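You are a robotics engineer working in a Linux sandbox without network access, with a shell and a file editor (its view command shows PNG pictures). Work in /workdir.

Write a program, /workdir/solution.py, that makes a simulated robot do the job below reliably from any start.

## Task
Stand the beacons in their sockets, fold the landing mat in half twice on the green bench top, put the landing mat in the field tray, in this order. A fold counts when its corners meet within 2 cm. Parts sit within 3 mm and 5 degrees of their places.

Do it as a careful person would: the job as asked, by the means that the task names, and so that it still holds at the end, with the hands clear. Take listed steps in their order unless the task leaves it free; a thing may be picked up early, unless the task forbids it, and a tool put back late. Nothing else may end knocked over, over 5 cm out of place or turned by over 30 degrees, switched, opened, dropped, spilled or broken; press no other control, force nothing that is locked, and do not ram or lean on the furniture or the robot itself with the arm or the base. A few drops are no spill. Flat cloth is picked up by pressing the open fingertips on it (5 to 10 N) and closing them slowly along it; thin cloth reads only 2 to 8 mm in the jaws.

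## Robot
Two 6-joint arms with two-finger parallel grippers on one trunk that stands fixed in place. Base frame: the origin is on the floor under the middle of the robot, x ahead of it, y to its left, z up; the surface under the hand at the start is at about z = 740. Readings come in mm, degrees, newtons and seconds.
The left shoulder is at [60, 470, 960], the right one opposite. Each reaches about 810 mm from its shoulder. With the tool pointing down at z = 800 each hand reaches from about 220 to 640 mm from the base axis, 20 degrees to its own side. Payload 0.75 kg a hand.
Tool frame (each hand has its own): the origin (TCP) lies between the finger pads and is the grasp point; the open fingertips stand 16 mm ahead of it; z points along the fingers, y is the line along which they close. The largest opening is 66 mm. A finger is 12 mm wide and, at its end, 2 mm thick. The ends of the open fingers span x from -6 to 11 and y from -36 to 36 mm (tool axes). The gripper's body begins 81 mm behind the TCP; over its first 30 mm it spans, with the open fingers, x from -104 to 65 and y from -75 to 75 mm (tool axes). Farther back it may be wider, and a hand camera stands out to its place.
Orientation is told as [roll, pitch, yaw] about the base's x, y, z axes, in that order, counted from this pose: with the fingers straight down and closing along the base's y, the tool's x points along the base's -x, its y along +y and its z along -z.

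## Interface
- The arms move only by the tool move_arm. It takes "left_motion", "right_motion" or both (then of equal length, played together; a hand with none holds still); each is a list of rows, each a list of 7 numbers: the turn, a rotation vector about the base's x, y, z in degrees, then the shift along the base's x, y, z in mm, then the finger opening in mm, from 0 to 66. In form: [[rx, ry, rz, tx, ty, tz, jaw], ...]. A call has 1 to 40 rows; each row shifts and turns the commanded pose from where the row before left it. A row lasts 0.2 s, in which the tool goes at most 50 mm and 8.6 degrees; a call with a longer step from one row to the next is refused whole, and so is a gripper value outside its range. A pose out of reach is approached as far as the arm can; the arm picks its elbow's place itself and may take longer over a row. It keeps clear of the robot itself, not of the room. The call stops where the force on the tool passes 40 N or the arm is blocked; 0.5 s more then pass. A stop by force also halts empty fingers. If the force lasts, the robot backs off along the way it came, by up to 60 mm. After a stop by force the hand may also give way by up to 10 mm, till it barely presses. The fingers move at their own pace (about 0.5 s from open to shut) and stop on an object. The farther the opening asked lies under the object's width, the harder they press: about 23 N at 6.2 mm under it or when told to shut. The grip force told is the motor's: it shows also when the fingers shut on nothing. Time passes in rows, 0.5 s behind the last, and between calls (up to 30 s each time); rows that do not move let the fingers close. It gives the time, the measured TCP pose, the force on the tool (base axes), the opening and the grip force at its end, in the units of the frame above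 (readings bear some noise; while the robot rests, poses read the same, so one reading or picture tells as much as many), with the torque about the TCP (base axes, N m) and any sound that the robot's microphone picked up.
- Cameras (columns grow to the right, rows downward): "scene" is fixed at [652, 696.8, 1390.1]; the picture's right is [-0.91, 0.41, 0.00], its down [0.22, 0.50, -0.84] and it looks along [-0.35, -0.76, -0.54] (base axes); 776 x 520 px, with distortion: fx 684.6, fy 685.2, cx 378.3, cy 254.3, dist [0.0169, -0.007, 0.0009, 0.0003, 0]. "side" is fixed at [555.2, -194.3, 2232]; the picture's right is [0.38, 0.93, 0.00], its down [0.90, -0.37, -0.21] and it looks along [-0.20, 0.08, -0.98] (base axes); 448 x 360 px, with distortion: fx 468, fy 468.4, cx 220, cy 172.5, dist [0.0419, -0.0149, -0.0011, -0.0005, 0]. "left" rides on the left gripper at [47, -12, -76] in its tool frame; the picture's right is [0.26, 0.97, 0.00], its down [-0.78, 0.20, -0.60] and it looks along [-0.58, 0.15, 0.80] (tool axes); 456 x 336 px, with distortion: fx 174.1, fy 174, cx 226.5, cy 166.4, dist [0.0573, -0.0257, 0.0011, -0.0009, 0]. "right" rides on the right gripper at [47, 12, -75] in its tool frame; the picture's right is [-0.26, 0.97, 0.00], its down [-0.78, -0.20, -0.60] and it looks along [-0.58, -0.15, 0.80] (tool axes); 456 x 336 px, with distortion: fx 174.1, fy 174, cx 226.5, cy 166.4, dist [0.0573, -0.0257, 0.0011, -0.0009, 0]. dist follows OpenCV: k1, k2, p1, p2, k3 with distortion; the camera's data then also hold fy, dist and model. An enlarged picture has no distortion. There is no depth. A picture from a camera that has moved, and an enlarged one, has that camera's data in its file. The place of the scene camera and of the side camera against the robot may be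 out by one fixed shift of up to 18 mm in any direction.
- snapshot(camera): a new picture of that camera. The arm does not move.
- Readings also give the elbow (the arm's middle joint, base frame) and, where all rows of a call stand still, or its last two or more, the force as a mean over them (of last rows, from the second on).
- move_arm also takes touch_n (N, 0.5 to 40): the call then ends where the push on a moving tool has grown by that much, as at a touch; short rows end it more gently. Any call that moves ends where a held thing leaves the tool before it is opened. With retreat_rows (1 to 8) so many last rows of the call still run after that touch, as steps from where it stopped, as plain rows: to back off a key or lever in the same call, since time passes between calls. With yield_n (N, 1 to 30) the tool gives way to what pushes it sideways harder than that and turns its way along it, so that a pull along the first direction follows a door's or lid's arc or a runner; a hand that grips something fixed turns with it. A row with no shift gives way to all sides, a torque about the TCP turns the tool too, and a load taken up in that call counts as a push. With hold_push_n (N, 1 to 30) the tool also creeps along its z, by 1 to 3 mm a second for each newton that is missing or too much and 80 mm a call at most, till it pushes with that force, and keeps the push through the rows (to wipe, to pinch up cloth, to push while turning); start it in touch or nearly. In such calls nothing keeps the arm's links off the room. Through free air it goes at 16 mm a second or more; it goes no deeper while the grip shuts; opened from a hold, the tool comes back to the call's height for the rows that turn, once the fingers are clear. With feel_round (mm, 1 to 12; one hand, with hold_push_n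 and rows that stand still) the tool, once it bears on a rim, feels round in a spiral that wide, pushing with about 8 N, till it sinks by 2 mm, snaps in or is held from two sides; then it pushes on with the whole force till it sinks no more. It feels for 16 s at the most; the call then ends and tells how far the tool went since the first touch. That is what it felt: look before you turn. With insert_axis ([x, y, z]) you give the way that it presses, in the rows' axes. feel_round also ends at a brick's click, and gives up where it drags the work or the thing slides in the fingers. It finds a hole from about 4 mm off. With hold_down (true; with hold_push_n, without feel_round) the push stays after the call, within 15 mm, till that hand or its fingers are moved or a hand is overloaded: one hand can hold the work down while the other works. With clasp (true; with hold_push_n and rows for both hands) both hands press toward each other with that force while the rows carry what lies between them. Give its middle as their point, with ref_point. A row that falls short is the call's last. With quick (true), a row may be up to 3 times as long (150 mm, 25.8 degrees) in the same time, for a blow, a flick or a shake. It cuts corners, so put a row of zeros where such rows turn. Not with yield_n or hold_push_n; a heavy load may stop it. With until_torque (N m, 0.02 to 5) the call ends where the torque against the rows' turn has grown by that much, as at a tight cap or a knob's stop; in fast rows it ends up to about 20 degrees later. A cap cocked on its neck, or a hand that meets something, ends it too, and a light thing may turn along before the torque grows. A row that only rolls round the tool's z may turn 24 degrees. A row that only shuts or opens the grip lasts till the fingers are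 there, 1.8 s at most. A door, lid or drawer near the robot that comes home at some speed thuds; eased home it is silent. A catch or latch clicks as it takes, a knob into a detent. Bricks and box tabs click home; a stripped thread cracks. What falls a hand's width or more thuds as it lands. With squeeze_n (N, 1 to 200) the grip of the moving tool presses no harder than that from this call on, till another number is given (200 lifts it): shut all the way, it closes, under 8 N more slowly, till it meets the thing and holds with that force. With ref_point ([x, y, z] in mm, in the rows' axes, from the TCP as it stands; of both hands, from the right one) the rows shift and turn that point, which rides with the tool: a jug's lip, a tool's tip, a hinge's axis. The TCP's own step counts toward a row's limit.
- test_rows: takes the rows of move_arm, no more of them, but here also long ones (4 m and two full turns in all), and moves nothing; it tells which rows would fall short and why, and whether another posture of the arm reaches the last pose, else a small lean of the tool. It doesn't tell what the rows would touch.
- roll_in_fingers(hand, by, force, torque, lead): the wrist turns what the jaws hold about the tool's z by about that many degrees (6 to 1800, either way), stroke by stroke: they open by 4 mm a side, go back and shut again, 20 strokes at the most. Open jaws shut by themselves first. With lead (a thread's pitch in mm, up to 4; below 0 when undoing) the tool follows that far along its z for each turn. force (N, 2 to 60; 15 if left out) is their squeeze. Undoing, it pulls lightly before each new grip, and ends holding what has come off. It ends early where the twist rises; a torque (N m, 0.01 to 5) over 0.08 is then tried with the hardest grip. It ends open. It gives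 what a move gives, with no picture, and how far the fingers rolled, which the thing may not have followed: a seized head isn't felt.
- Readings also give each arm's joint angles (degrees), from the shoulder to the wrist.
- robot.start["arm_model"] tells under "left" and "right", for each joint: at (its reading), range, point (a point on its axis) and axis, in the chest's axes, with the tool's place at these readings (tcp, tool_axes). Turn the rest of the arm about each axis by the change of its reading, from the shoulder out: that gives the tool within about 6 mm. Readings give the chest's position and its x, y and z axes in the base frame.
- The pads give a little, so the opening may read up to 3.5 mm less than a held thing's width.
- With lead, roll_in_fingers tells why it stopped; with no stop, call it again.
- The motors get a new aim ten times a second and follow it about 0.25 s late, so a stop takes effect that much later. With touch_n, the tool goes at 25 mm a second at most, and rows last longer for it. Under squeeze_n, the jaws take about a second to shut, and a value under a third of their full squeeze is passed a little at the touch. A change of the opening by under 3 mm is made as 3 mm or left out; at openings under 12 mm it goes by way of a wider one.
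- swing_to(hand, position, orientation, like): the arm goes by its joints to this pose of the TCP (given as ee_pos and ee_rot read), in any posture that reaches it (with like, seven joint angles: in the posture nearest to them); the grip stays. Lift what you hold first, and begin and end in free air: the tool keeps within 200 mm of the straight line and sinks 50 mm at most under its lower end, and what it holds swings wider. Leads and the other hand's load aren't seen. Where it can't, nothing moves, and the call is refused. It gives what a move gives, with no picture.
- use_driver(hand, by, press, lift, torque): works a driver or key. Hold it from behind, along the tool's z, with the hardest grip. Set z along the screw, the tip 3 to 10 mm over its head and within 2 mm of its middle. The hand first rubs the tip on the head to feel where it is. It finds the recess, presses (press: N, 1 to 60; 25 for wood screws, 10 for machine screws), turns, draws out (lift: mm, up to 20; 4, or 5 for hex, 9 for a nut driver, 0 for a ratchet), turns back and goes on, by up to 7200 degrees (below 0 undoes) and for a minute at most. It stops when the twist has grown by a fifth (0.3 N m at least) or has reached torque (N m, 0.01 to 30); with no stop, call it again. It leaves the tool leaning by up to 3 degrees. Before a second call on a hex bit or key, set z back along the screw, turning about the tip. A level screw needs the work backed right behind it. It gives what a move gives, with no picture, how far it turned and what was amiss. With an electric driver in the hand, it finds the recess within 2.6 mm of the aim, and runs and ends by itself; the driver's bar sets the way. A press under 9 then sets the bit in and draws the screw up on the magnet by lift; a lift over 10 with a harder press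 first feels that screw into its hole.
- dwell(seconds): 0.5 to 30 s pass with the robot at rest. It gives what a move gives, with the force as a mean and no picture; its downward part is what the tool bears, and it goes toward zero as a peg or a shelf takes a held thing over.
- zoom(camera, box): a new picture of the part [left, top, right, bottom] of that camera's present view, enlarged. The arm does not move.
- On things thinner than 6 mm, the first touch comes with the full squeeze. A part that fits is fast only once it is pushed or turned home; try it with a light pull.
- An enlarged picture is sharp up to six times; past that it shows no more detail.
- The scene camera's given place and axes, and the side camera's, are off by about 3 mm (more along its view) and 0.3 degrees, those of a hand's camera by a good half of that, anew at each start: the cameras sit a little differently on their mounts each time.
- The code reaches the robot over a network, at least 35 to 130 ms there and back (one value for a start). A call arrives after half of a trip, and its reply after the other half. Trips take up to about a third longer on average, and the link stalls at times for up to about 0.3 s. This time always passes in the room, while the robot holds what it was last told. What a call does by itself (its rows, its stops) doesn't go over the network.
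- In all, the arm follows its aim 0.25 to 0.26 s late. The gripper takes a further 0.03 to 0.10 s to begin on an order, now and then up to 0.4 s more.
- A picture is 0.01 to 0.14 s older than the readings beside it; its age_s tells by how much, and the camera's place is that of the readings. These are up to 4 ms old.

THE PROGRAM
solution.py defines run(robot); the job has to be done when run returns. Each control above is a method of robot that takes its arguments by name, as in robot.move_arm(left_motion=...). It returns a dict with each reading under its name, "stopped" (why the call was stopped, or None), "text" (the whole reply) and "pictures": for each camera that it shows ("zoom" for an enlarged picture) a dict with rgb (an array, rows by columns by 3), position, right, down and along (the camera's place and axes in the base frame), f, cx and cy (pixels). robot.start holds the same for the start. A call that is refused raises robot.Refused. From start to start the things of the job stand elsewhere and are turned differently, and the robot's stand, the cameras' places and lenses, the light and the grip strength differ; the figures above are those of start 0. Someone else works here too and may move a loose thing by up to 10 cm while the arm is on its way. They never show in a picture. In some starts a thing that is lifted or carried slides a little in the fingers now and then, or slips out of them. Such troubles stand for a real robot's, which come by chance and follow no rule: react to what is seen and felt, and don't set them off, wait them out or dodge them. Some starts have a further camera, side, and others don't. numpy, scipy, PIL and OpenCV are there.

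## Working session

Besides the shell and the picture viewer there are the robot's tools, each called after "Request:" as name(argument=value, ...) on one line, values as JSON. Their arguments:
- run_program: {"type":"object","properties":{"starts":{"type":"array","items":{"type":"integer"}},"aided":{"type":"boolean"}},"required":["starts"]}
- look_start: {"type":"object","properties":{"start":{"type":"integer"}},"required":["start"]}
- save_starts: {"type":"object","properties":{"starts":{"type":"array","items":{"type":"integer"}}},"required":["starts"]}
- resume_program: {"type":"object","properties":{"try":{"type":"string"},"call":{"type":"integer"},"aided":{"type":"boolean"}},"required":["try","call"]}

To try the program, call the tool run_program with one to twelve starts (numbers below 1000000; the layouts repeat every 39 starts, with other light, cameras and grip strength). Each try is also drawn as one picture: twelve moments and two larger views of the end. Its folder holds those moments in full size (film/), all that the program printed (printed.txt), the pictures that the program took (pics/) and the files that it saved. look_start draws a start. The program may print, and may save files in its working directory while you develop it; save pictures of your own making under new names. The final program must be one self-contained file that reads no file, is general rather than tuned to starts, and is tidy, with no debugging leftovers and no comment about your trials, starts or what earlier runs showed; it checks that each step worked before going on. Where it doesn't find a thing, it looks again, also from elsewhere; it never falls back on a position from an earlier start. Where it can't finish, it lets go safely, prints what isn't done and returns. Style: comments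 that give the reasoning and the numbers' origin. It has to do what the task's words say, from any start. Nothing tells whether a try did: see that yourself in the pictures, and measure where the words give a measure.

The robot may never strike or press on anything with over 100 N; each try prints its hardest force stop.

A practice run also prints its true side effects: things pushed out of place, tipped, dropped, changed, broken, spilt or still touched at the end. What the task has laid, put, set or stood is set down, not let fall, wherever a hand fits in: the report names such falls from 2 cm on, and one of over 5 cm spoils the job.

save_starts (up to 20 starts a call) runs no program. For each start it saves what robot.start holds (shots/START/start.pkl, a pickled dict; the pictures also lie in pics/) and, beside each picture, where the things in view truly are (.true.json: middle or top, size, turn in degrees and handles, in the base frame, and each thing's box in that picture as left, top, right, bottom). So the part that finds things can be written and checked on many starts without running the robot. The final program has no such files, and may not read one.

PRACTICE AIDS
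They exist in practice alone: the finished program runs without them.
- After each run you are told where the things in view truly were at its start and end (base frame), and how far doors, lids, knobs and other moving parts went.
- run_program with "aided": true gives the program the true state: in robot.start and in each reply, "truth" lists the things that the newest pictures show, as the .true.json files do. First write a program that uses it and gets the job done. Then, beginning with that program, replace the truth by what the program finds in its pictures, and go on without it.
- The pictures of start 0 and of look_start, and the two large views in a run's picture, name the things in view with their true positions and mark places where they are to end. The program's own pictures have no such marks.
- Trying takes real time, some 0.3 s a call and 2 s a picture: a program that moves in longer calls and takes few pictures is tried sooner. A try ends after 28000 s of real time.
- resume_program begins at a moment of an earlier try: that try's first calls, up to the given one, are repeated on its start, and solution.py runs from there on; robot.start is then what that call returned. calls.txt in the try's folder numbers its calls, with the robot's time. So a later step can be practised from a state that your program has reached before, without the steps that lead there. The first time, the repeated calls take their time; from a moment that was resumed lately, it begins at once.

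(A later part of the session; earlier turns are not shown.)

```bash
cd /workdir && for d in runs/027_*; do echo "== $d"; grep -E "^(VAR|F2=|G |G[0-9a-z]*=|IN=|GAVE)" $d/log.txt | cut -c1-190; done
```

```text
== runs/027_start1
VAR ('d', 'v') 0 30.0
F2= [[11, -2, 3], [-9, -4, 0], [-4, 15, 10], [1, -9, 3]] at [447, 9] spread 26 flat 25 open 0.19
G d tip [437, 27] hull [452, 33] edge [437, 27] lean 5
G0= [[9, 0, 10], [0, 0, 0], [-14, 7, 6], [6, -6, 2]] at [438, 13] spread 25 flat 24 open 0.18
G v tip [449, 21] hull [463, 27] edge [447, 9] lean -15
G1= [[10, 1, 3], [3, -5, 0], [-14, 8, 8], [0, -4, 4]] at [431, 18] spread 25 flat 25 open 0.17
IN= [[13, -5, 5], [-4, 7, 5], [-13, 4, 15], [3, -6, 8]] at [443, -392] spread 29 flat 27 open 0.16
== runs/027_start11
VAR ('d', 'v') 8 30.0
F2= [[2, 2, 12], [-10, -6, 0], [10, 1, 9], [-3, 2, 8]] at [469, 6] spread 23 flat 22 open 0.19
G d tip [476, 9] hull [480, 15] edge [476, 9] lean 15
G0= [[-6, 7, 1], [-1, 1, 0], [10, 2, 0], [-4, -9, 5]] at [453, -7] spread 19 flat 18 open 0.16
G v tip [489, -27] hull [506, -9] edge [486, -23] lean 5
G1= [[-5, 7, 1], [-1, 0, 0], [10, 1, 0], [-4, -9, 6]] at [454, -7] spread 19 flat 18 open 0.16
IN= [[-6, -3, 10], [-7, 5, 8], [12, 7, 4], [1, -10, 8]] at [432, -414] spread 21 flat 20 open 0.15
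== runs/027_start14
VAR ('x', 'y') 8 30.0
F2= [[39, 1, 1], [14, -15, 1], [-25, 7, 0], [-27, 8, 0]] at [428, 15] spread 66 flat 66 open 0.2
G x tip [465, 17] hull [468, 17] edge [469, 1] lean 15
G0= [[17, -6, 0], [11, -16, 0], [-9, 9, 0], [-20, 13, 0]] at [443, 14] spread 42 flat 42 open 0.18
G y tip [464, 8] hull [474, 25] edge [458, 26] lean 10
G1= [[21, -24, 24], [2, -8, 0], [-6, 13, 0], [-17, 19, 0]] at [442, 16] spread 63 flat 58 open 0.18
IN= [[41, -30, 29], [-10, -16, 5], [-13, 19, 4], [-18, 27, 4]] at [414, -437] spread 86 flat 82 open 0.16
== runs/027_start16
VAR ('xo', 'yo') 8 30.0
F2= [[25, 7, 0], [-31, -7, 0], [-5, -7, 1], [11, 6, 0]] at [440, 6] spread 57 flat 57 open 0.19
G xo tip [462, 13] hull [464, 16] edge [465, 0] lean 15
G0= [[20, 9, 0], [-10, -5, 0], [-9, -9, 5], [-1, 5, 0]] at [438, 4] spread 33 flat 33 open 0.18
G yo tip [457, 9] hull [464, 13] edge [448, 13] lean 20
G1= [[6, 15, 0], [-5, -1, 0], [2, 2, 3], [-4, -15, 2]] at [437, -12] spread 32 flat 32 open 0.16
IN= [[4, 19, 4], [-5, -3, 4], [5, -1, 9], [-5, -16, 5]] at [445, -410] spread 35 flat 35 open 0.16
== runs/027_start17
VAR ('x', 'y') 0 30.0
F2= [[1, -5, 18], [0, -10, 9], [7, 18, 23], [-9, -2, 11]] at [421, 19] spread 32 flat 29 open 0.19
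G x tip [424, 43] hull [423, 50] edge [427, 35] lean 0
G0= [[11, -5, 14], [6, -8, 5], [-11, 16, 7], [-6, -2, 18]] at [425, 20] spread 31 flat 30 open 0.18
G y tip [410, 42] hull [423, 52] edge [408, 47] lean 0
G1= [[-1, 7, 9], [6, -1, 1], [-1, -1, 12], [-4, -6, 17]] at [419, 24] spread 20 flat 13 open 0.17
IN= [[5, 9, 16], [6, -1, 9], [-8, 1, 22], [-4, -8, 24]] at [447, -389] spread 21 flat 19 open 0.16
== runs/027_start19
VAR ('d', 'v') 8 38.0
F2= [[16, 11, 9], [-19, -19, 0], [10, -4, 2], [-6, 11, 0]] at [447, -3] spread 47 flat 46 open 0.17
G d tip [468, 12] hull [474, 20] edge [468, 12] lean 15
G0= [[4, 9, 4], [-8, -4, 0], [1, -14, 4], [3, 10, 0]] at [444, -6] spread 25 flat 24 open 0.16
G v tip [486, -25] hull [504, -4] edge [485, -18] lean 10
G1= [[5, 9, 4], [-8, -4, 0], [0, -14, 4], [4, 10, 0]] at [444, -6] spread 25 flat 24 open 0.16
IN= [[3, 10, 9], [-4, 4, 4], [5, -20, 7], [-3, 7, 4]] at [440, -429] spread 30 flat 30 open 0.14
== runs/027_start20
VAR ('xo', 'yo') 0 38.0
F2= [[17, -2, 11], [-18, -17, 9], [6, 11, 0], [-5, 9, 11]] at [449, 12] spread 38 flat 38 open 0.18
G xo tip [471, 13] hull [475, 25] edge [475, 9] lean 15
G0= [[11, 1, 1], [-9, -17, 1], [1, 9, 5], [-2, 7, 9]] at [447, 9] spread 28 flat 28 open 0.16
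G yo tip [464, 12] hull [478, 17] edge [462, 18] lean 20
G1= [[8, -8, 1], [-13, -10, 0], [6, 5, 2], [-1, 13, 7]] at [451, 0] spread 26 flat 25 open 0.14
IN= [[-2, -6, 5], [-3, -2, 4], [8, 1, 8], [-3, 7, 11]] at [452, -476] spread 14 flat 13 open 0.13
== runs/027_start24
VAR ('x', 'y') 8 38.0
F2= [[81, -2, 0], [-12, -41, 2], [-7, 19, 7], [-63, 24, 3]] at [396, 15] spread 147 flat 146 open 0.21
GAVE UP fold 2
== runs/027_start3
VAR ('xo', 'yo') 0 30.0
F2= [[74, -5, 4], [-18, 5, 0], [-15, -19, 0], [-41, 19, 1]] at [409, 11] spread 117 flat 117 open 0.21
GAVE UP fold 2
== runs/027_start33
VAR ('xo', 'yo') 8 38.0
F2= [[31, 13, 14], [-16, -27, 0], [-7, 10, 0], [-7, 5, 1]] at [406, 0] spread 63 flat 61 open 0.18
G xo tip [445, 7] hull [459, 25] edge [462, 10] lean 10
G0= [[10, 9, 6], [-15, -27, 0], [2, 12, 0], [3, 5, 0]] at [409, 0] spread 44 flat 44 open 0.16
G yo tip [449, -1] hull [460, 18] edge [444, 18] lean 15
G1= [[10, -8, 14], [-15, -19, 0], [2, 16, 0], [3, 12, 0]] at [409, 5] spread 39 flat 39 open 0.16
IN= [[7, -14, 8], [-17, -1, 4], [6, 10, 4], [3, 5, 6]] at [439, -420] spread 28 flat 27 open 0.14
== runs/027_start6
VAR ('d', 'v') 0 38.0
F2= [[-4, 10, 17], [-13, -1, 0], [18, -1, 6], [0, -9, 6]] at [412, 9] spread 32 flat 31 open 0.17
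G d tip [429, 10] hull [431, 22] edge [429, 10] lean 5
G0= [[-15, -3, 16], [1, 20, 0], [9, -10, 1], [4, -8, 5]] at [404, -6] spread 31 flat 30 open 0.15
G v tip [411, 19] hull [428, 26] edge [413, 6] lean -25
G1= [[-16, -4, 17], [6, 15, 0], [6, -8, 2], [4, -4, 5]] at [399, -3] spread 33 flat 28 open 0.15
IN= [[-12, 1, 22], [0, 19, 4], [5, -11, 6], [7, -9, 6]] at [438, -434] spread 30 flat 29 open 0.13
== runs/027_start7
VAR ('x', 'y') 0 38.0
F2= [[62, 10, 3], [24, -4, 0], [-40, -32, 7], [-45, 27, 0]] at [389, 5] spread 111 flat 111 open 0.23
GAVE UP fold 2
```

```bash
cd /workdir && for d in runs/030_*; do echo "== $d"; grep -E "^(VAR|FOLD1|  DOWN|  SHUT|  EASED|BEFORE|WIPED|F2=|IN=|GAVE)" $d/log.txt | tail -9 | cut -c1-190; done
```

```text
== runs/030_start1
VAR inset 13.0 low 9 jaws2 66.0 second (11, 14, 40) over 58
GAVE UP the beacons would not go into their sockets
== runs/030_start11
WIPED [[459, 231, 2], [464, -103, 13], [469, -109, 0], [457, 236, 0]] tips [[480, 223, 6], [487, -89, 9]] far 345 open 0.47
FOLD1 err [1, -5, 1] [-5, 6, 13] open 0.47
  DOWN [[0, 307, 1], [11, -24, 15], [16, -30, 0], [0, 312, 0]] tips [455, -75, 0] spread 343
  SHUT 2.1 [[-12, 276, 1], [14, 0, 15], [11, 0, 1], [-11, 282, 0]] tips [455, -71, 1] spread 283
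  EASED [[-8, 272, 1], [15, 0, 34], [12, 1, 20], [-9, 277, 0]] tips [454, -72, 21] spread 281
BEFORE [[423, 64, 1], [419, 48, 18], [415, 53, 5], [425, 65, 0]] tips [[282, 23, 50], [406, 52, 7]] far 16 open 0.18
WIPED [[424, 64, 1], [417, 55, 21], [414, 51, 14], [426, 65, 0]] tips [[282, 23, 48], [409, 56, 10]] far 23 open 0.19
F2= [[5, -4, 1], [-6, 10, 9], [-7, -3, 15], [7, -3, 0]] at [420, 68] spread 21 flat 18 open 0.2
IN= [[-6, 11, 4], [2, 16, 9], [18, -16, 18], [-15, -10, 4]] at [440, -378] spread 39 flat 36 open 0.16
== runs/030_start14
WIPED [[443, 226, 0], [445, -107, 9], [424, -123, 0], [427, 234, 0]] tips [[453, 222, 3], [447, -109, 3]] far 356 open 0.46
FOLD1 err [17, -7, 0] [15, 15, 8] open 0.46
  DOWN [[6, 317, 0], [9, -19, 8], [-6, -35, 0], [-9, 322, 0]] tips [431, -89, 0] spread 357
  SHUT 1.9 [[-25, 289, 0], [-3, -1, 24], [-6, -11, 0], [-31, 291, 0]] tips [432, -83, 0] spread 304
  EASED [[-25, 286, 0], [-3, -1, 42], [-11, -25, 0], [-31, 291, 0]] tips [432, -84, 19] spread 317
BEFORE [[395, 87, 0], [381, 46, 25], [358, 30, 2], [386, 84, 0]] tips [[254, 43, 27], [384, 57, 4]] far 60 open 0.2
WIPED [[397, 86, 0], [380, 56, 27], [366, 35, 2], [386, 82, 0]] tips [[254, 43, 25], [384, 63, 8]] far 50 open 0.2
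F2= [[16, 14, 0], [-3, 12, 16], [-16, -36, 2], [4, 10, 0]] at [381, 72] spread 59 flat 59 open 0.2
IN= [[-6, 25, 4], [10, 3, 18], [-2, -37, 9], [-2, 9, 4]] at [427, -446] spread 62 flat 62 open 0.17
== runs/030_start16
BEFORE [[377, 242, 13], [388, -96, 26], [400, -103, 0], [390, 254, 1]] tips [[378, 240, 8], [385, -89, 8]] far 357 open 0.41
WIPED [[380, 244, 8], [427, -87, 12], [401, -103, 0], [390, 255, 0]] tips [[408, 241, 9], [420, -88, 7]] far 358 open 0.42
FOLD1 err [-5, -10, 4] [20, 8, 11] open 0.42
  DOWN [[-22, 315, 4], [15, -22, 15], [-4, -33, 0], [-16, 325, 0]] tips [405, -70, 0] spread 358
  SHUT 1.8 [[-30, 277, 4], [11, -5, 20], [-11, -55, 4], [-32, 293, 3]] tips [404, -66, 0] spread 348
  EASED [[-20, 272, 4], [11, -4, 39], [-16, -59, 22], [-29, 290, 3]] tips [404, -68, 19] spread 350
BEFORE [[391, 54, 4], [370, 54, 23], [319, -26, 29], [381, 69, 0]] tips [[240, 54, 19], [362, 66, 9]] far 116 open 0.18
F2= [[21, 6, 4], [6, 50, 5], [-39, -74, 25], [13, 17, 0]] at [367, 45] spread 133 flat 132 open 0.21
GAVE UP fold 2
== runs/030_start17
WIPED [[412, 240, 2], [443, -89, 5], [422, -109, 0], [412, 241, 0]] tips [[440, 223, 4], [441, -93, 3]] far 349 open 0.44
FOLD1 err [-1, -1, 1] [13, 15, 11] open 0.44
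  DOWN [[-10, 318, 1], [18, -15, 14], [9, -30, 0], [-8, 317, 0]] tips [415, -77, 0] spread 349
  SHUT 2.2 [[-14, 283, 2], [13, -2, 19], [3, -2, 1], [-15, 286, 0]] tips [415, -73, 0] spread 289
  EASED [[-5, 278, 2], [14, -2, 38], [4, -3, 20], [-9, 281, 0]] tips [414, -73, 20] spread 287
BEFORE [[419, 62, 2], [419, 30, 25], [407, 33, 7], [416, 59, 0]] tips [[277, 28, 4], [401, 35, 4]] far 28 open 0.19
WIPED [[423, 97, 3], [415, 73, 30], [403, 81, 14], [417, 90, 0]] tips [[270, 78, 0], [399, 90, 9]] far 21 open 0.16
F2= [[1, -1, 2], [8, 15, 1], [-9, -5, 15], [-1, -8, 0]] at [419, 99] spread 30 flat 26 open 0.19
IN= [[-25, 7, 6], [20, 14, 13], [10, -15, 16], [-4, -6, 4]] at [477, -422] spread 46 flat 46 open 0.15
== runs/030_start19
WIPED [[435, 234, 8], [453, -102, 2], [441, -111, 0], [437, 242, 5]] tips [[462, 235, 1], [464, -100, 3]] far 352 open 0.47
FOLD1 err [-2, -8, 3] [12, 9, 2] open 0.47
  DOWN [[-1, 318, 8], [14, -18, 3], [7, -25, 0], [1, 326, 6]] tips [435, -85, 0] spread 352
  SHUT 2.1 [[-10, 280, 7], [15, -3, 15], [6, -1, 1], [-2, 288, 8]] tips [436, -78, 1] spread 291
  EASED [[-4, 277, 5], [16, -2, 34], [7, -1, 20], [4, 284, 5]] tips [436, -80, 18] spread 287
BEFORE [[420, 64, 1], [430, 47, 14], [422, 54, 3], [430, 67, 0]] tips [[295, 52, 8], [413, 56, 0]] far 15 open 0.19
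WIPED [[422, 73, 8], [427, 82, 41], [426, 91, 26], [431, 68, 0]] tips [[292, 89, 2], [420, 97, 22]] far 35 open 0.22
F2= [[-8, -14, 1], [5, 30, 4], [4, 2, 8], [0, -19, 0]] at [433, 88] spread 50 flat 49 open 0.22
IN= [[-26, -1, 6], [-10, 44, 5], [39, -18, 7], [-3, -26, 4]] at [460, -393] spread 79 flat 79 open 0.21
== runs/030_start20
BEFORE [[425, 230, 10], [428, -107, 15], [450, -110, 5], [438, 239, 0]] tips [[424, 223, 3], [430, -91, 3]] far 349 open 0.46
WIPED [[432, 236, 11], [431, -110, 12], [450, -110, 5], [439, 241, 0]] tips [[468, 224, 3], [475, -87, 4]] far 351 open 0.46
FOLD1 err [-7, -5, 11] [-18, 0, 6] open 0.46
  DOWN [[-6, 321, 11], [1, -24, 11], [17, -25, 0], [2, 324, 0]] tips [435, -83, 0] spread 350
  SHUT 1.9 [[-9, 290, 10], [1, -2, 6], [14, -2, 6], [-2, 295, 0]] tips [435, -79, 0] spread 297
  EASED [[-3, 287, 11], [1, -2, 24], [14, -1, 24], [5, 291, 0]] tips [435, -81, 19] spread 293
BEFORE [[434, 84, 2], [419, 81, 8], [432, 82, 8], [438, 84, 0]] tips [[294, 71, 8], [421, 81, 8]] far 10 open 0.2
F2= [[4, -6, 1], [-16, 6, 16], [3, 7, 11], [9, -6, 0]] at [429, 85] spread 32 flat 28 open 0.22
IN= [[-8, -4, 4], [-10, 9, 17], [9, 5, 13], [9, -11, 4]] at [492, -452] spread 31 flat 28 open 0.2
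== runs/030_start24
WIPED [[428, 230, 7], [406, -112, 10], [423, -116, 9], [429, 235, 0]] tips [[449, 220, 8], [439, -102, 6]] far 351 open 0.45
FOLD1 err [-2, -4, 7] [-17, 4, 1] open 0.45
  DOWN [[16, 320, 7], [-4, -21, 12], [15, -27, 0], [19, 323, 0]] tips [410, -88, 0] spread 350
  SHUT 2.1 [[-9, 293, 1], [4, -3, 26], [12, -2, 0], [0, 299, 0]] tips [410, -83, 0] spread 303
  EASED [[-4, 290, 2], [4, -3, 43], [12, -2, 17], [5, 294, 0]] tips [408, -85, 17] spread 300
BEFORE [[397, 99, 0], [396, 50, 24], [405, 66, 2], [410, 96, 0]] tips [[265, 57, 21], [393, 69, 2]] far 30 open 0.18
WIPED [[397, 98, 0], [394, 55, 32], [407, 70, 5], [410, 95, 0]] tips [[264, 59, 18], [396, 76, 8]] far 25 open 0.18
F2= [[-8, 25, 0], [-5, -33, 20], [7, -14, 5], [6, 22, 0]] at [405, 72] spread 62 flat 59 open 0.18
IN= [[-15, 19, 5], [8, -22, 39], [17, -18, 6], [-9, 21, 4]] at [479, -416] spread 59 flat 50 open 0.16
== runs/030_start3
BEFORE [[448, 243, 14], [441, -98, 13], [457, -106, 0], [457, 248, 0]] tips [[448, 233, 8], [444, -95, 8]] far 354 open 0.43
WIPED [[457, 246, 6], [472, -94, 10], [462, -105, 0], [454, 250, 0]] tips [[479, 235, 7], [476, -98, 7]] far 355 open 0.45
FOLD1 err [3, -4, 6] [9, 12, 6] open 0.45
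  DOWN [[-4, 320, 6], [13, -18, 8], [6, -30, 1], [-8, 323, 0]] tips [459, -73, 0] spread 353
  SHUT 2.2 [[-12, 281, 8], [11, -1, 23], [3, 2, 2], [-13, 284, 0]] tips [457, -67, 0] spread 287
  EASED [[-7, 274, 7], [11, -1, 44], [3, 2, 22], [-9, 276, 0]] tips [459, -67, 21] spread 281
BEFORE [[439, 79, 0], [443, 64, 32], [434, 77, 15], [441, 77, 0]] tips [[302, 64, 7], [426, 78, 9]] far 16 open 0.17
F2= [[8, -13, 1], [-8, 27, 9], [-7, 2, 15], [8, -15, 0]] at [433, 93] spread 46 flat 45 open 0.21
IN= [[-21, 5, 4], [19, 11, 4], [20, -9, 16], [-18, -7, 4]] at [467, -422] spread 44 flat 42 open 0.17
== runs/030_start33
BEFORE [[357, 245, 4], [370, -89, 27], [392, -99, 0], [370, 259, 0]] tips [[356, 241, 4], [371, -86, 4]] far 358 open 0.39
WIPED [[377, 245, 4], [415, -92, 3], [392, -99, 0], [371, 259, 0]] tips [[402, 242, 4], [418, -85, 3]] far 358 open 0.39
FOLD1 err [2, -13, 4] [22, 6, 5] open 0.39
  DOWN [[-32, 325, 4], [15, -12, 9], [-6, -16, 0], [-31, 338, 0]] tips [400, -79, 0] spread 355
  SHUT 1.9 [[-45, 295, 6], [4, -1, 15], [-8, -2, 0], [-37, 311, 0]] tips [400, -75, 0] spread 316
  EASED [[-32, 291, 6], [4, -2, 33], [-7, -3, 19], [-26, 306, 0]] tips [400, -77, 19] spread 312
BEFORE [[370, 85, 5], [359, 87, 21], [347, 91, 6], [374, 95, 0]] tips [[225, 94, 27], [356, 93, 8]] far 27 open 0.17
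F2= [[11, -19, 5], [-14, 40, 0], [-12, -11, 6], [16, -10, 0]] at [358, 105] spread 64 flat 64 open 0.21
IN= [[12, -10, 9], [-32, 35, 10], [10, -11, 8], [9, -14, 4]] at [448, -393] spread 64 flat 64 open 0.19
== runs/030_start6
WIPED [[401, 224, 2], [440, -104, 12], [445, -104, 11], [403, 235, 0]] tips [[438, 211, 3], [460, -82, 2]] far 342 open 0.43
FOLD1 err [-2, -9, 2] [-5, 0, 1] open 0.43
  DOWN [[-35, 313, 2], [9, -21, 9], [17, -18, 0], [-31, 320, 0]] tips [431, -83, 0] spread 344
  SHUT 1.6 [[-58, 279, 3], [-6, -4, 10], [13, -2, 4], [-52, 288, 1]] tips [432, -78, 1] spread 296
  EASED [[-57, 277, 2], [-5, -4, 27], [13, -2, 21], [-50, 286, 0]] tips [432, -81, 17] spread 296
BEFORE [[375, 72, 6], [417, 27, 22], [436, 30, 17], [382, 74, 0]] tips [[291, 19, 10], [423, 33, 13]] far 71 open 0.19
WIPED [[376, 82, 5], [417, 56, 10], [429, 55, 11], [386, 80, 0]] tips [[285, 58, 2], [419, 74, 17]] far 50 open 0.2
F2= [[-26, 13, 0], [14, -8, 4], [28, -15, 9], [-15, 10, 0]] at [401, 72] spread 61 flat 60 open 0.2
IN= [[-25, 5, 5], [8, -1, 8], [29, -14, 15], [-12, 10, 4]] at [473, -417] spread 59 flat 58 open 0.17
== runs/030_start7
WIPED [[448, 230, 6], [457, -91, 5], [457, -108, 0], [448, 242, 0]] tips [[471, 214, 8], [473, -87, 9]] far 349 open 0.45
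FOLD1 err [-2, -11, 7] [0, 16, 5] open 0.45
  DOWN [[3, 313, 4], [20, -9, 4], [20, -26, 0], [7, 321, 0]] tips [440, -80, 0] spread 347
  SHUT 2.0 [[-14, 285, 3], [6, -2, 11], [17, -2, 7], [-7, 295, 2]] tips [439, -75, 1] spread 298
  EASED [[-7, 279, 1], [6, -2, 32], [17, -2, 27], [-2, 288, 0]] tips [441, -75, 21] spread 292
BEFORE [[424, 60, 1], [416, 37, 17], [427, 38, 11], [428, 63, 0]] tips [[286, 35, 12], [409, 42, 7]] far 27 open 0.19
WIPED [[424, 60, 1], [413, 47, 17], [420, 54, 19], [428, 63, 0]] tips [[286, 38, 7], [409, 49, 7]] far 22 open 0.19
F2= [[2, -2, 1], [-10, 1, 3], [3, 1, 8], [6, 1, 0]] at [423, 61] spread 16 flat 16 open 0.19
IN= [[4, -2, 5], [-9, 0, 5], [5, -4, 15], [-1, 7, 4]] at [494, -408] spread 18 flat 15 open 0.18
```

```bash
cd /workdir && cat dev/kv.py dev/e25.py; ls runs/037_start3 | head -80; for d in runs/037_*; do echo "== $d"; grep -E "^(VAR|PINCH|HALF|BEFORE|F1|FOLD1|GAVE)" $d/log.txt | head -7 | cut -c1-200; done
```

```text
#!/usr/bin/env python3
"""kv.py ncols width view_index pkl... -> view/a.png (view_index may be a comma list; pN = plan of view N)"""
import sys, pickle, cv2, numpy as np, os
exec(open('/workdir/dev/lib.py').read())
def load(f):
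    d = pickle.load(open(f, 'rb')); vs = []
    for w in d['views']:
        v = View.__new__(View); v.__dict__.update(w); vs.append(v)
    d['views'] = vs; return d
if __name__ == '__main__':
    nc, w, idx = int(sys.argv[1]), int(sys.argv[2]), sys.argv[3].split(','); ims = []
    for f in sys.argv[4:]:
        d = load(f)
        for i in idx:
            if i[0] == 'p':
                v = d['views'][int(i[1:])]; o = d['own'][:, :2]; c = (o.min(0) + o.max(0)) / 2; h = np.array([max(130, np.ptp(o[:, 0]) / 2 + 50), max(130, np.ptp(o[:, 1]) / 2 + 40)])
                if 'fold1' in f: c[0] += 70
                if 'fold2' in f or 'gath' in f or 'end' in f: c += [60, -60]
                P = Plan([v], c - h, c + h); im = np.clip(P.rgb, 0, 255).astype(np.uint8)
                for k, p in enumerate(o): cv2.circle(im, tuple(int(x) for x in p - P.low), 2, [(0, 0, 255), (0, 255, 255), (255, 0, 255), (255, 255, 0)][k], -1)
                im = np.ascontiguousarray(im.transpose(1, 0, 2)[::-1, ::-1])
            else: im = d['views'][int(i)].rgb
            im = cv2.resize(im[..., ::-1], (w, int(im.shape[0] * w / im.shape[1])), interpolation=cv2.INTER_AREA if w < im.shape[1] else cv2.INTER_CUBIC)
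            cv2.putText(im, f.split('/')[-2].split('start')[-1] + ' ' + os.path.basename(f)[:-4], (3, 14), 0, 0.45, (0, 255, 255), 1); ims.append(im)
    H = max(i.shape[0] for i in ims); ims = [np.pad(i, ((0, H - i.shape[0]), (0, 0), (0, 0))) for i in ims]
    while len(ims) % nc: ims.append(np.zeros_like(ims[0]))
    cv2.imwrite('/workdir/view/a.png', np.vstack([np.hstack(ims[r:r + nc]) for r in range(0, len(ims), nc)]))
STARTS = [1, 17, 3, 6, 7, 20, 11, 14, 16, 19, 24, 33]
def run(robot):
    try: job(robot)
    except Trouble as t: say('GAVE UP', t); print('GAVE UP', t)
def job(robot):
    n = STARTS.index(which(robot)); DEV['quiet'] = True
    DEV['f1'] = ('rev', 'mid')[n % 2]; DEV['lift'] = (28, 48)[n // 2 % 2]; DEV['midjaws'] = 60.0; DEV['depth'] = 26; most = (30, 36, 24)[n // 4]
    say('VAR', DEV['f1'], DEV['lift'], most)
    rig = Rig(robot); room = Room(rig); room.survey(); set_frame(room, room.look_at_mat())
    Beacons(rig, room).run(); say('BEACONS done', rig.readings['clock'])
    f = Folding(rig, room)
    f.fold_once()
    strip = f.look((200, -300), (560, 200)); t = own(); dev_state(rig, 'F1', (260, -250), (490, 150))
    say('FOLD1 err', rnd(t[0] - t[3]), rnd(t[1] - t[2]), 'open', opened())
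    f.fold_again(strip)
    def look(tag, low=(200, -260), high=(560, 160)):
        packet = f.look(low, high); c = own()[:, :2].mean(0) + [50, -50]; dev_state(rig, tag, c - 105, c + 105); report(tag + '='); return packet
    packet = look('F2')
    if spread(own()) > 80: raise Trouble('fold 2')
    f.stow(packet); c = room.tray.middle; look('IN', c - 140, c + 140)
    a, b = np.array([-1.0, 0.0]), np.array([0.0, 1.0])
    for k in range(3):
        t = own()[:, :2]
        if spread(own()) <= 13: break
        u, v = (a, b) if np.ptp(t @ a) > np.ptp(t @ b) else (b, a)
        tip = (np.max(t @ u) - 2) * u + (np.clip(np.min(t @ v), t[np.argmax(t @ u)] @ v - 16, t[np.argmax(t @ u)] @ v - 4)) * v
        f.squeeze(tip, -u, float(np.clip(np.ptp(t @ u) + 6, 20, most)), 744.0, ['right'])
        rig.go({'right': rig.pose('right').shifted([0, 0, 50])}); dev_state(rig, 'Q%d' % k, hands=['right']); report('Q%d=' % k)
    look('END', c - 140, c + 140)
calls.txt
d001_fit_scene.png
d002_mat.png
d003_fit_right.png
d004_fit_right.png
d005_fit_right.png
d006_fit_right.png
d007_fit_right.png
d008_fit_right.png
d009_fit_right.png
d010_fit_right.png
d011_fit_right.png
d012_fit_right.png
d013_fit_right.png
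d014_fit_right.png
d015_fit_right.png
d016_fit_right.png
d017_fit_right.png
d018_fit_right.png
d019_fit_right.png
d020_fit_right.png
d021_fit_right.png
d022_fit_right.png
d023_fit_right.png
d024_fit_right.png
d025_fit_right.png
d026_fit_right.png
d027_fit_right.png
d028_mat.png
d029_fit_left.png
d030_corner.png
d031_fit_right.png
d032_corner.png
d033_fit_left.png
d034_edge.png
d035_fit_right.png
d036_edge.png
d037_corner.png
d038_corner.png
d039_corner.png
d040_corner.png
d041_corner.png
d042_corner.png
d043_mat.png
d044_fit_right.png
d045_fit_right.png
d046_fit_left_BAD.png
d047_fit_left_BAD.png
d048_mat.png
film
film.png
k01_LAID.pkl
k02_HANG1.pkl
k03_HALF.pkl
k04_BEFORE.pkl
k05_F1.pkl
k06_RIDGE.pkl
k07_BOTH.pkl
k08_HANG2.pkl
k09_LAID2.pkl
k10_F2.pkl
log.txt
pics
printed.txt
solution.py
== runs/037_start1
VAR rev 28 30
PINCH [('left', 1.5, 21.2, 14, [322, 207, 759]), ('right', 1.5, 20.8, 13, [352, -98, 754])]
HALF [[509, 125, 159], [501, -227, 157], [319, -214, 4], [311, 105, 3]] tips [[504, 115, 153], [503, -218, 154]] far 318 open 0.56
BEFORE [[321, 103, 14], [306, -214, 12], [316, -220, 0], [305, 107, 7]] tips [[317, 95, 7], [306, -201, 8]] far 327 open 0.42
F1 [[316, 112, 10], [311, -222, 7], [316, -222, 0], [309, 111, 11]] tips [[241, 617, 311], [239, -619, 302]] far 332 open 0.43
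FOLD1 err [7, 1, -1] [-5, 0, 7] open 0.43
PINCH [('right', 1.8, 20.7, 1, [443, -49, 758])]
== runs/037_start11
VAR rev 48 36
PINCH [('left', 1.5, 19.4, 15, [307, 279, 760]), ('right', 1.7, 19.2, 16, [288, -26, 759])]
HALF [[503, 122, 157], [501, -224, 167], [310, -230, 3], [289, 99, 0]] tips [[503, 116, 150], [502, -216, 156]] far 330 open 0.59
BEFORE [[300, 91, 14], [286, -215, 18], [278, -227, 4], [290, 97, 0]] tips [[298, 83, 5], [288, -209, 7]] far 325 open 0.44
F1 [[291, 97, 10], [281, -216, 19], [277, -227, 3], [292, 100, 0]] tips [[237, 614, 310], [241, -618, 303]] far 328 open 0.44
FOLD1 err [-1, -3, 10] [4, 12, 16] open 0.44
PINCH [('right', 1.9, 19.6, 1, [413, -52, 757])]
== runs/037_start14
VAR mid 48 36
PINCH [('left', 1.6, 16.9, 14, [327, 220, 760]), ('right', 1.9, 17.3, 12, [294, -88, 758])]
BEFORE [[267, 126, 6], [268, -231, 7], [545, -229, 0], [540, 115, 2]] tips [[268, 115, 7], [267, -215, 6]] far 343 open 0.77
PINCH [('left', 1.6, 17.5, 5, [402, 107, 758]), ('right', 1.6, 17.7, 3, [404, -212, 756])]
F1 [[290, 129, 2], [286, -229, 0], [362, -223, 0], [326, 120, 0]] tips [[240, 620, 313], [243, -619, 311]] far 344 open 0.47
FOLD1 err [-36, 9, 2] [-76, -6, 0] open 0.47
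PINCH [('right', 1.9, 17.5, 3, [405, -45, 761])]
== runs/037_start16
VAR rev 28 24
PINCH [('left', 1.8, 20.0, 18, [275, 282, 759]), ('right', 1.8, 20.2, 12, [337, -14, 759])]
HALF [[504, 122, 164], [506, -232, 154], [337, -197, 24], [288, 132, 1]] tips [[505, 116, 153], [502, -215, 152]] far 333 open 0.6
BEFORE [[291, 135, 18], [318, -180, 9], [325, -196, 20], [283, 146, 0]] tips [[291, 129, 5], [312, -163, 7]] far 344 open 0.39
F1 [[289, 141, 13], [305, -182, 5], [326, -197, 20], [283, 146, 0]] tips [[242, 616, 307], [241, -618, 308]] far 346 open 0.41
FOLD1 err [6, -5, 13] [-21, 15, -15] open 0.41
PINCH [('right', 1.8, 20.0, 3, [418, -20, 762])]
== runs/037_start17
VAR mid 28 30
PINCH [('left', 1.5, 21.9, 16, [345, 249, 761]), ('right', 1.8, 21.7, 12, [325, -50, 760])]
BEFORE [[268, 124, 13], [269, -237, 7], [522, -225, 0], [514, 109, 6]] tips [[267, 114, 8], [266, -216, 7]] far 333 open 0.72
PINCH [('left', 0.0, 17.4, 2, [387, 106, 761]), ('right', 1.8, 22.6, 2, [396, -213, 759])]
PINCH [('left', 1.8, 21.9, 4, [389, 105, 760])]
F1 [[285, 123, 0], [302, -226, 0], [383, -220, 0], [375, 127, 0]] tips [[240, 619, 315], [242, -618, 310]] far 346 open 0.44
FOLD1 err [-90, -4, 0] [-80, -6, 0] open 0.44
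== runs/037_start19
VAR mid 28 24
PINCH [('left', 1.8, 22.8, 16, [302, 218, 758]), ('right', 1.8, 18.7, 13, [346, -89, 760])]
BEFORE [[268, 127, 11], [268, -228, 7], [549, -227, 0], [547, 119, 0]] tips [[267, 116, 5], [267, -214, 7]] far 346 open 0.8
PINCH [('left', 1.6, 22.8, 0, [404, 115, 761]), ('right', 1.8, 22.2, 2, [396, -212, 755])]
F1 [[317, 119, 1], [291, -231, 0], [354, -226, 0], [321, 112, 0]] tips [[240, 618, 316], [242, -618, 310]] far 340 open 0.39
FOLD1 err [-4, 7, 1] [-63, -5, 0] open 0.39
PINCH [('right', 2.6, 22.6, 4, [434, -47, 758])]
== runs/037_start20
VAR mid 28 36
PINCH [('left', 1.9, 19.6, 12, [335, 248, 757]), ('right', 1.9, 20.4, 16, [319, -51, 759])]
BEFORE [[267, 121, 11], [266, -232, 19], [512, -234, 0], [512, 109, 1]] tips [[267, 114, 6], [268, -216, 6]] far 342 open 0.73
PINCH [('left', 0.0, 21.4, 3, [380, 106, 758]), ('right', 1.5, 20.0, 2, [381, -217, 759])]
PINCH [('left', 1.9, 19.7, 5, [381, 102, 761])]
F1 [[292, 123, 4], [289, -214, 0], [361, -224, 1], [379, 74, 15]] tips [[244, 614, 314], [242, -616, 310]] far 298 open 0.41
FOLD1 err [-87, 49, -11] [-72, 10, -1] open 0.41
== runs/037_start24
VAR rev 48 24
PINCH [('left', 1.8, 19.9, 14, [361, 262, 758]), ('right', 1.8, 20.2, 14, [282, -38, 759])]
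HALF [[506, 124, 161], [504, -231, 157], [297, -230, 7], [294, 108, 0]] tips [[504, 117, 153], [501, -215, 155]] far 338 open 0.59
BEFORE [[306, 102, 15], [289, -227, 9], [280, -233, 4], [298, 106, 0]] tips [[305, 95, 6], [288, -216, 6]] far 339 open 0.45
F1 [[303, 107, 10], [282, -231, 3], [280, -234, 3], [299, 106, 0]] tips [[238, 616, 311], [239, -616, 301]] far 340 open 0.45
FOLD1 err [4, 1, 10] [2, 3, 0] open 0.45
PINCH [('right', 1.8, 20.4, 3, [420, -57, 760])]
== runs/037_start3
VAR rev 48 30
PINCH [('left', 1.1, 19.9, 18, [275, 204, 759]), ('right', 1.6, 20.6, 14, [356, -97, 760])]
HALF [[507, 121, 140], [500, -218, 168], [266, -215, 11], [278, 121, 0]] tips [[502, 112, 152], [502, -214, 153]] far 336 open 0.63
BEFORE [[294, 116, 2], [267, -208, 22], [259, -217, 2], [279, 120, 0]] tips [[286, 103, 8], [271, -206, 7]] far 337 open 0.47
F1 [[293, 118, 4], [251, -210, 14], [260, -216, 1], [279, 120, 0]] tips [[239, 617, 311], [240, -615, 299]] far 336 open 0.47
FOLD1 err [14, -2, 4] [-9, 6, 13] open 0.47
PINCH [('right', 1.8, 19.6, -5, [399, -59, 757])]
== runs/037_start33
VAR mid 48 24
PINCH [('left', 1.7, 23.1, 16, [318, 311, 760]), ('right', 1.7, 23.0, 14, [276, 13, 758])]
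BEFORE [[264, 123, 7], [268, -232, 8], [535, -229, 0], [527, 100, 4]] tips [[266, 113, 6], [267, -214, 6]] far 329 open 0.77
PINCH [('left', 1.7, 22.9, 1, [391, 106, 758]), ('right', 1.7, 23.1, 3, [400, -217, 757])]
F1 [[300, 131, 0], [317, -216, 0], [368, -227, 0], [338, 110, 0]] tips [[240, 616, 318], [242, -619, 310]] far 339 open 0.44
FOLD1 err [-37, 21, 0] [-51, 11, 0] open 0.44
PINCH [('right', 1.9, 23.0, 3, [407, -48, 758])]
== runs/037_start6
VAR mid 48 30
PINCH [('left', 1.6, 18.5, 18, [294, 311, 759]), ('right', 1.9, 19.2, 14, [300, 11, 762])]
BEFORE [[267, 122, 8], [271, -230, 6], [522, -230, 0], [514, 111, 6]] tips [[267, 113, 6], [268, -212, 7]] far 341 open 0.72
PINCH [('left', 1.6, 18.9, 2, [382, 104, 759]), ('right', 1.6, 18.7, 3, [397, -217, 756])]
F1 [[297, 129, 4], [329, -212, 0], [365, -233, 1], [356, 110, 0]] tips [[239, 620, 317], [240, -618, 311]] far 343 open 0.42
FOLD1 err [-59, 19, 4] [-36, 21, -1] open 0.42
PINCH [('right', 1.9, 19.1, -3, [403, -50, 765])]
== runs/037_start7
VAR rev 28 36
PINCH [('left', 1.6, 20.2, 15, [326, 284, 760]), ('right', 1.6, 20.2, 16, [331, -14, 762])]
HALF [[505, 124, 156], [504, -238, 157], [322, -212, 3], [368, 106, 8]] tips [[503, 113, 153], [502, -216, 155]] far 321 open 0.5
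BEFORE [[368, 103, 13], [302, -223, 9], [279, -222, 0], [364, 112, 2]] tips [[365, 94, 8], [306, -202, 6]] far 344 open 0.42
F1 [[365, 114, 7], [299, -224, 0], [279, -223, 0], [365, 112, 3]] tips [[240, 618, 316], [237, -617, 304]] far 345 open 0.43
FOLD1 err [-1, 2, 4] [20, -1, 0] open 0.43
PINCH [('right', 2.1, 20.6, 2, [447, -58, 761])]
```

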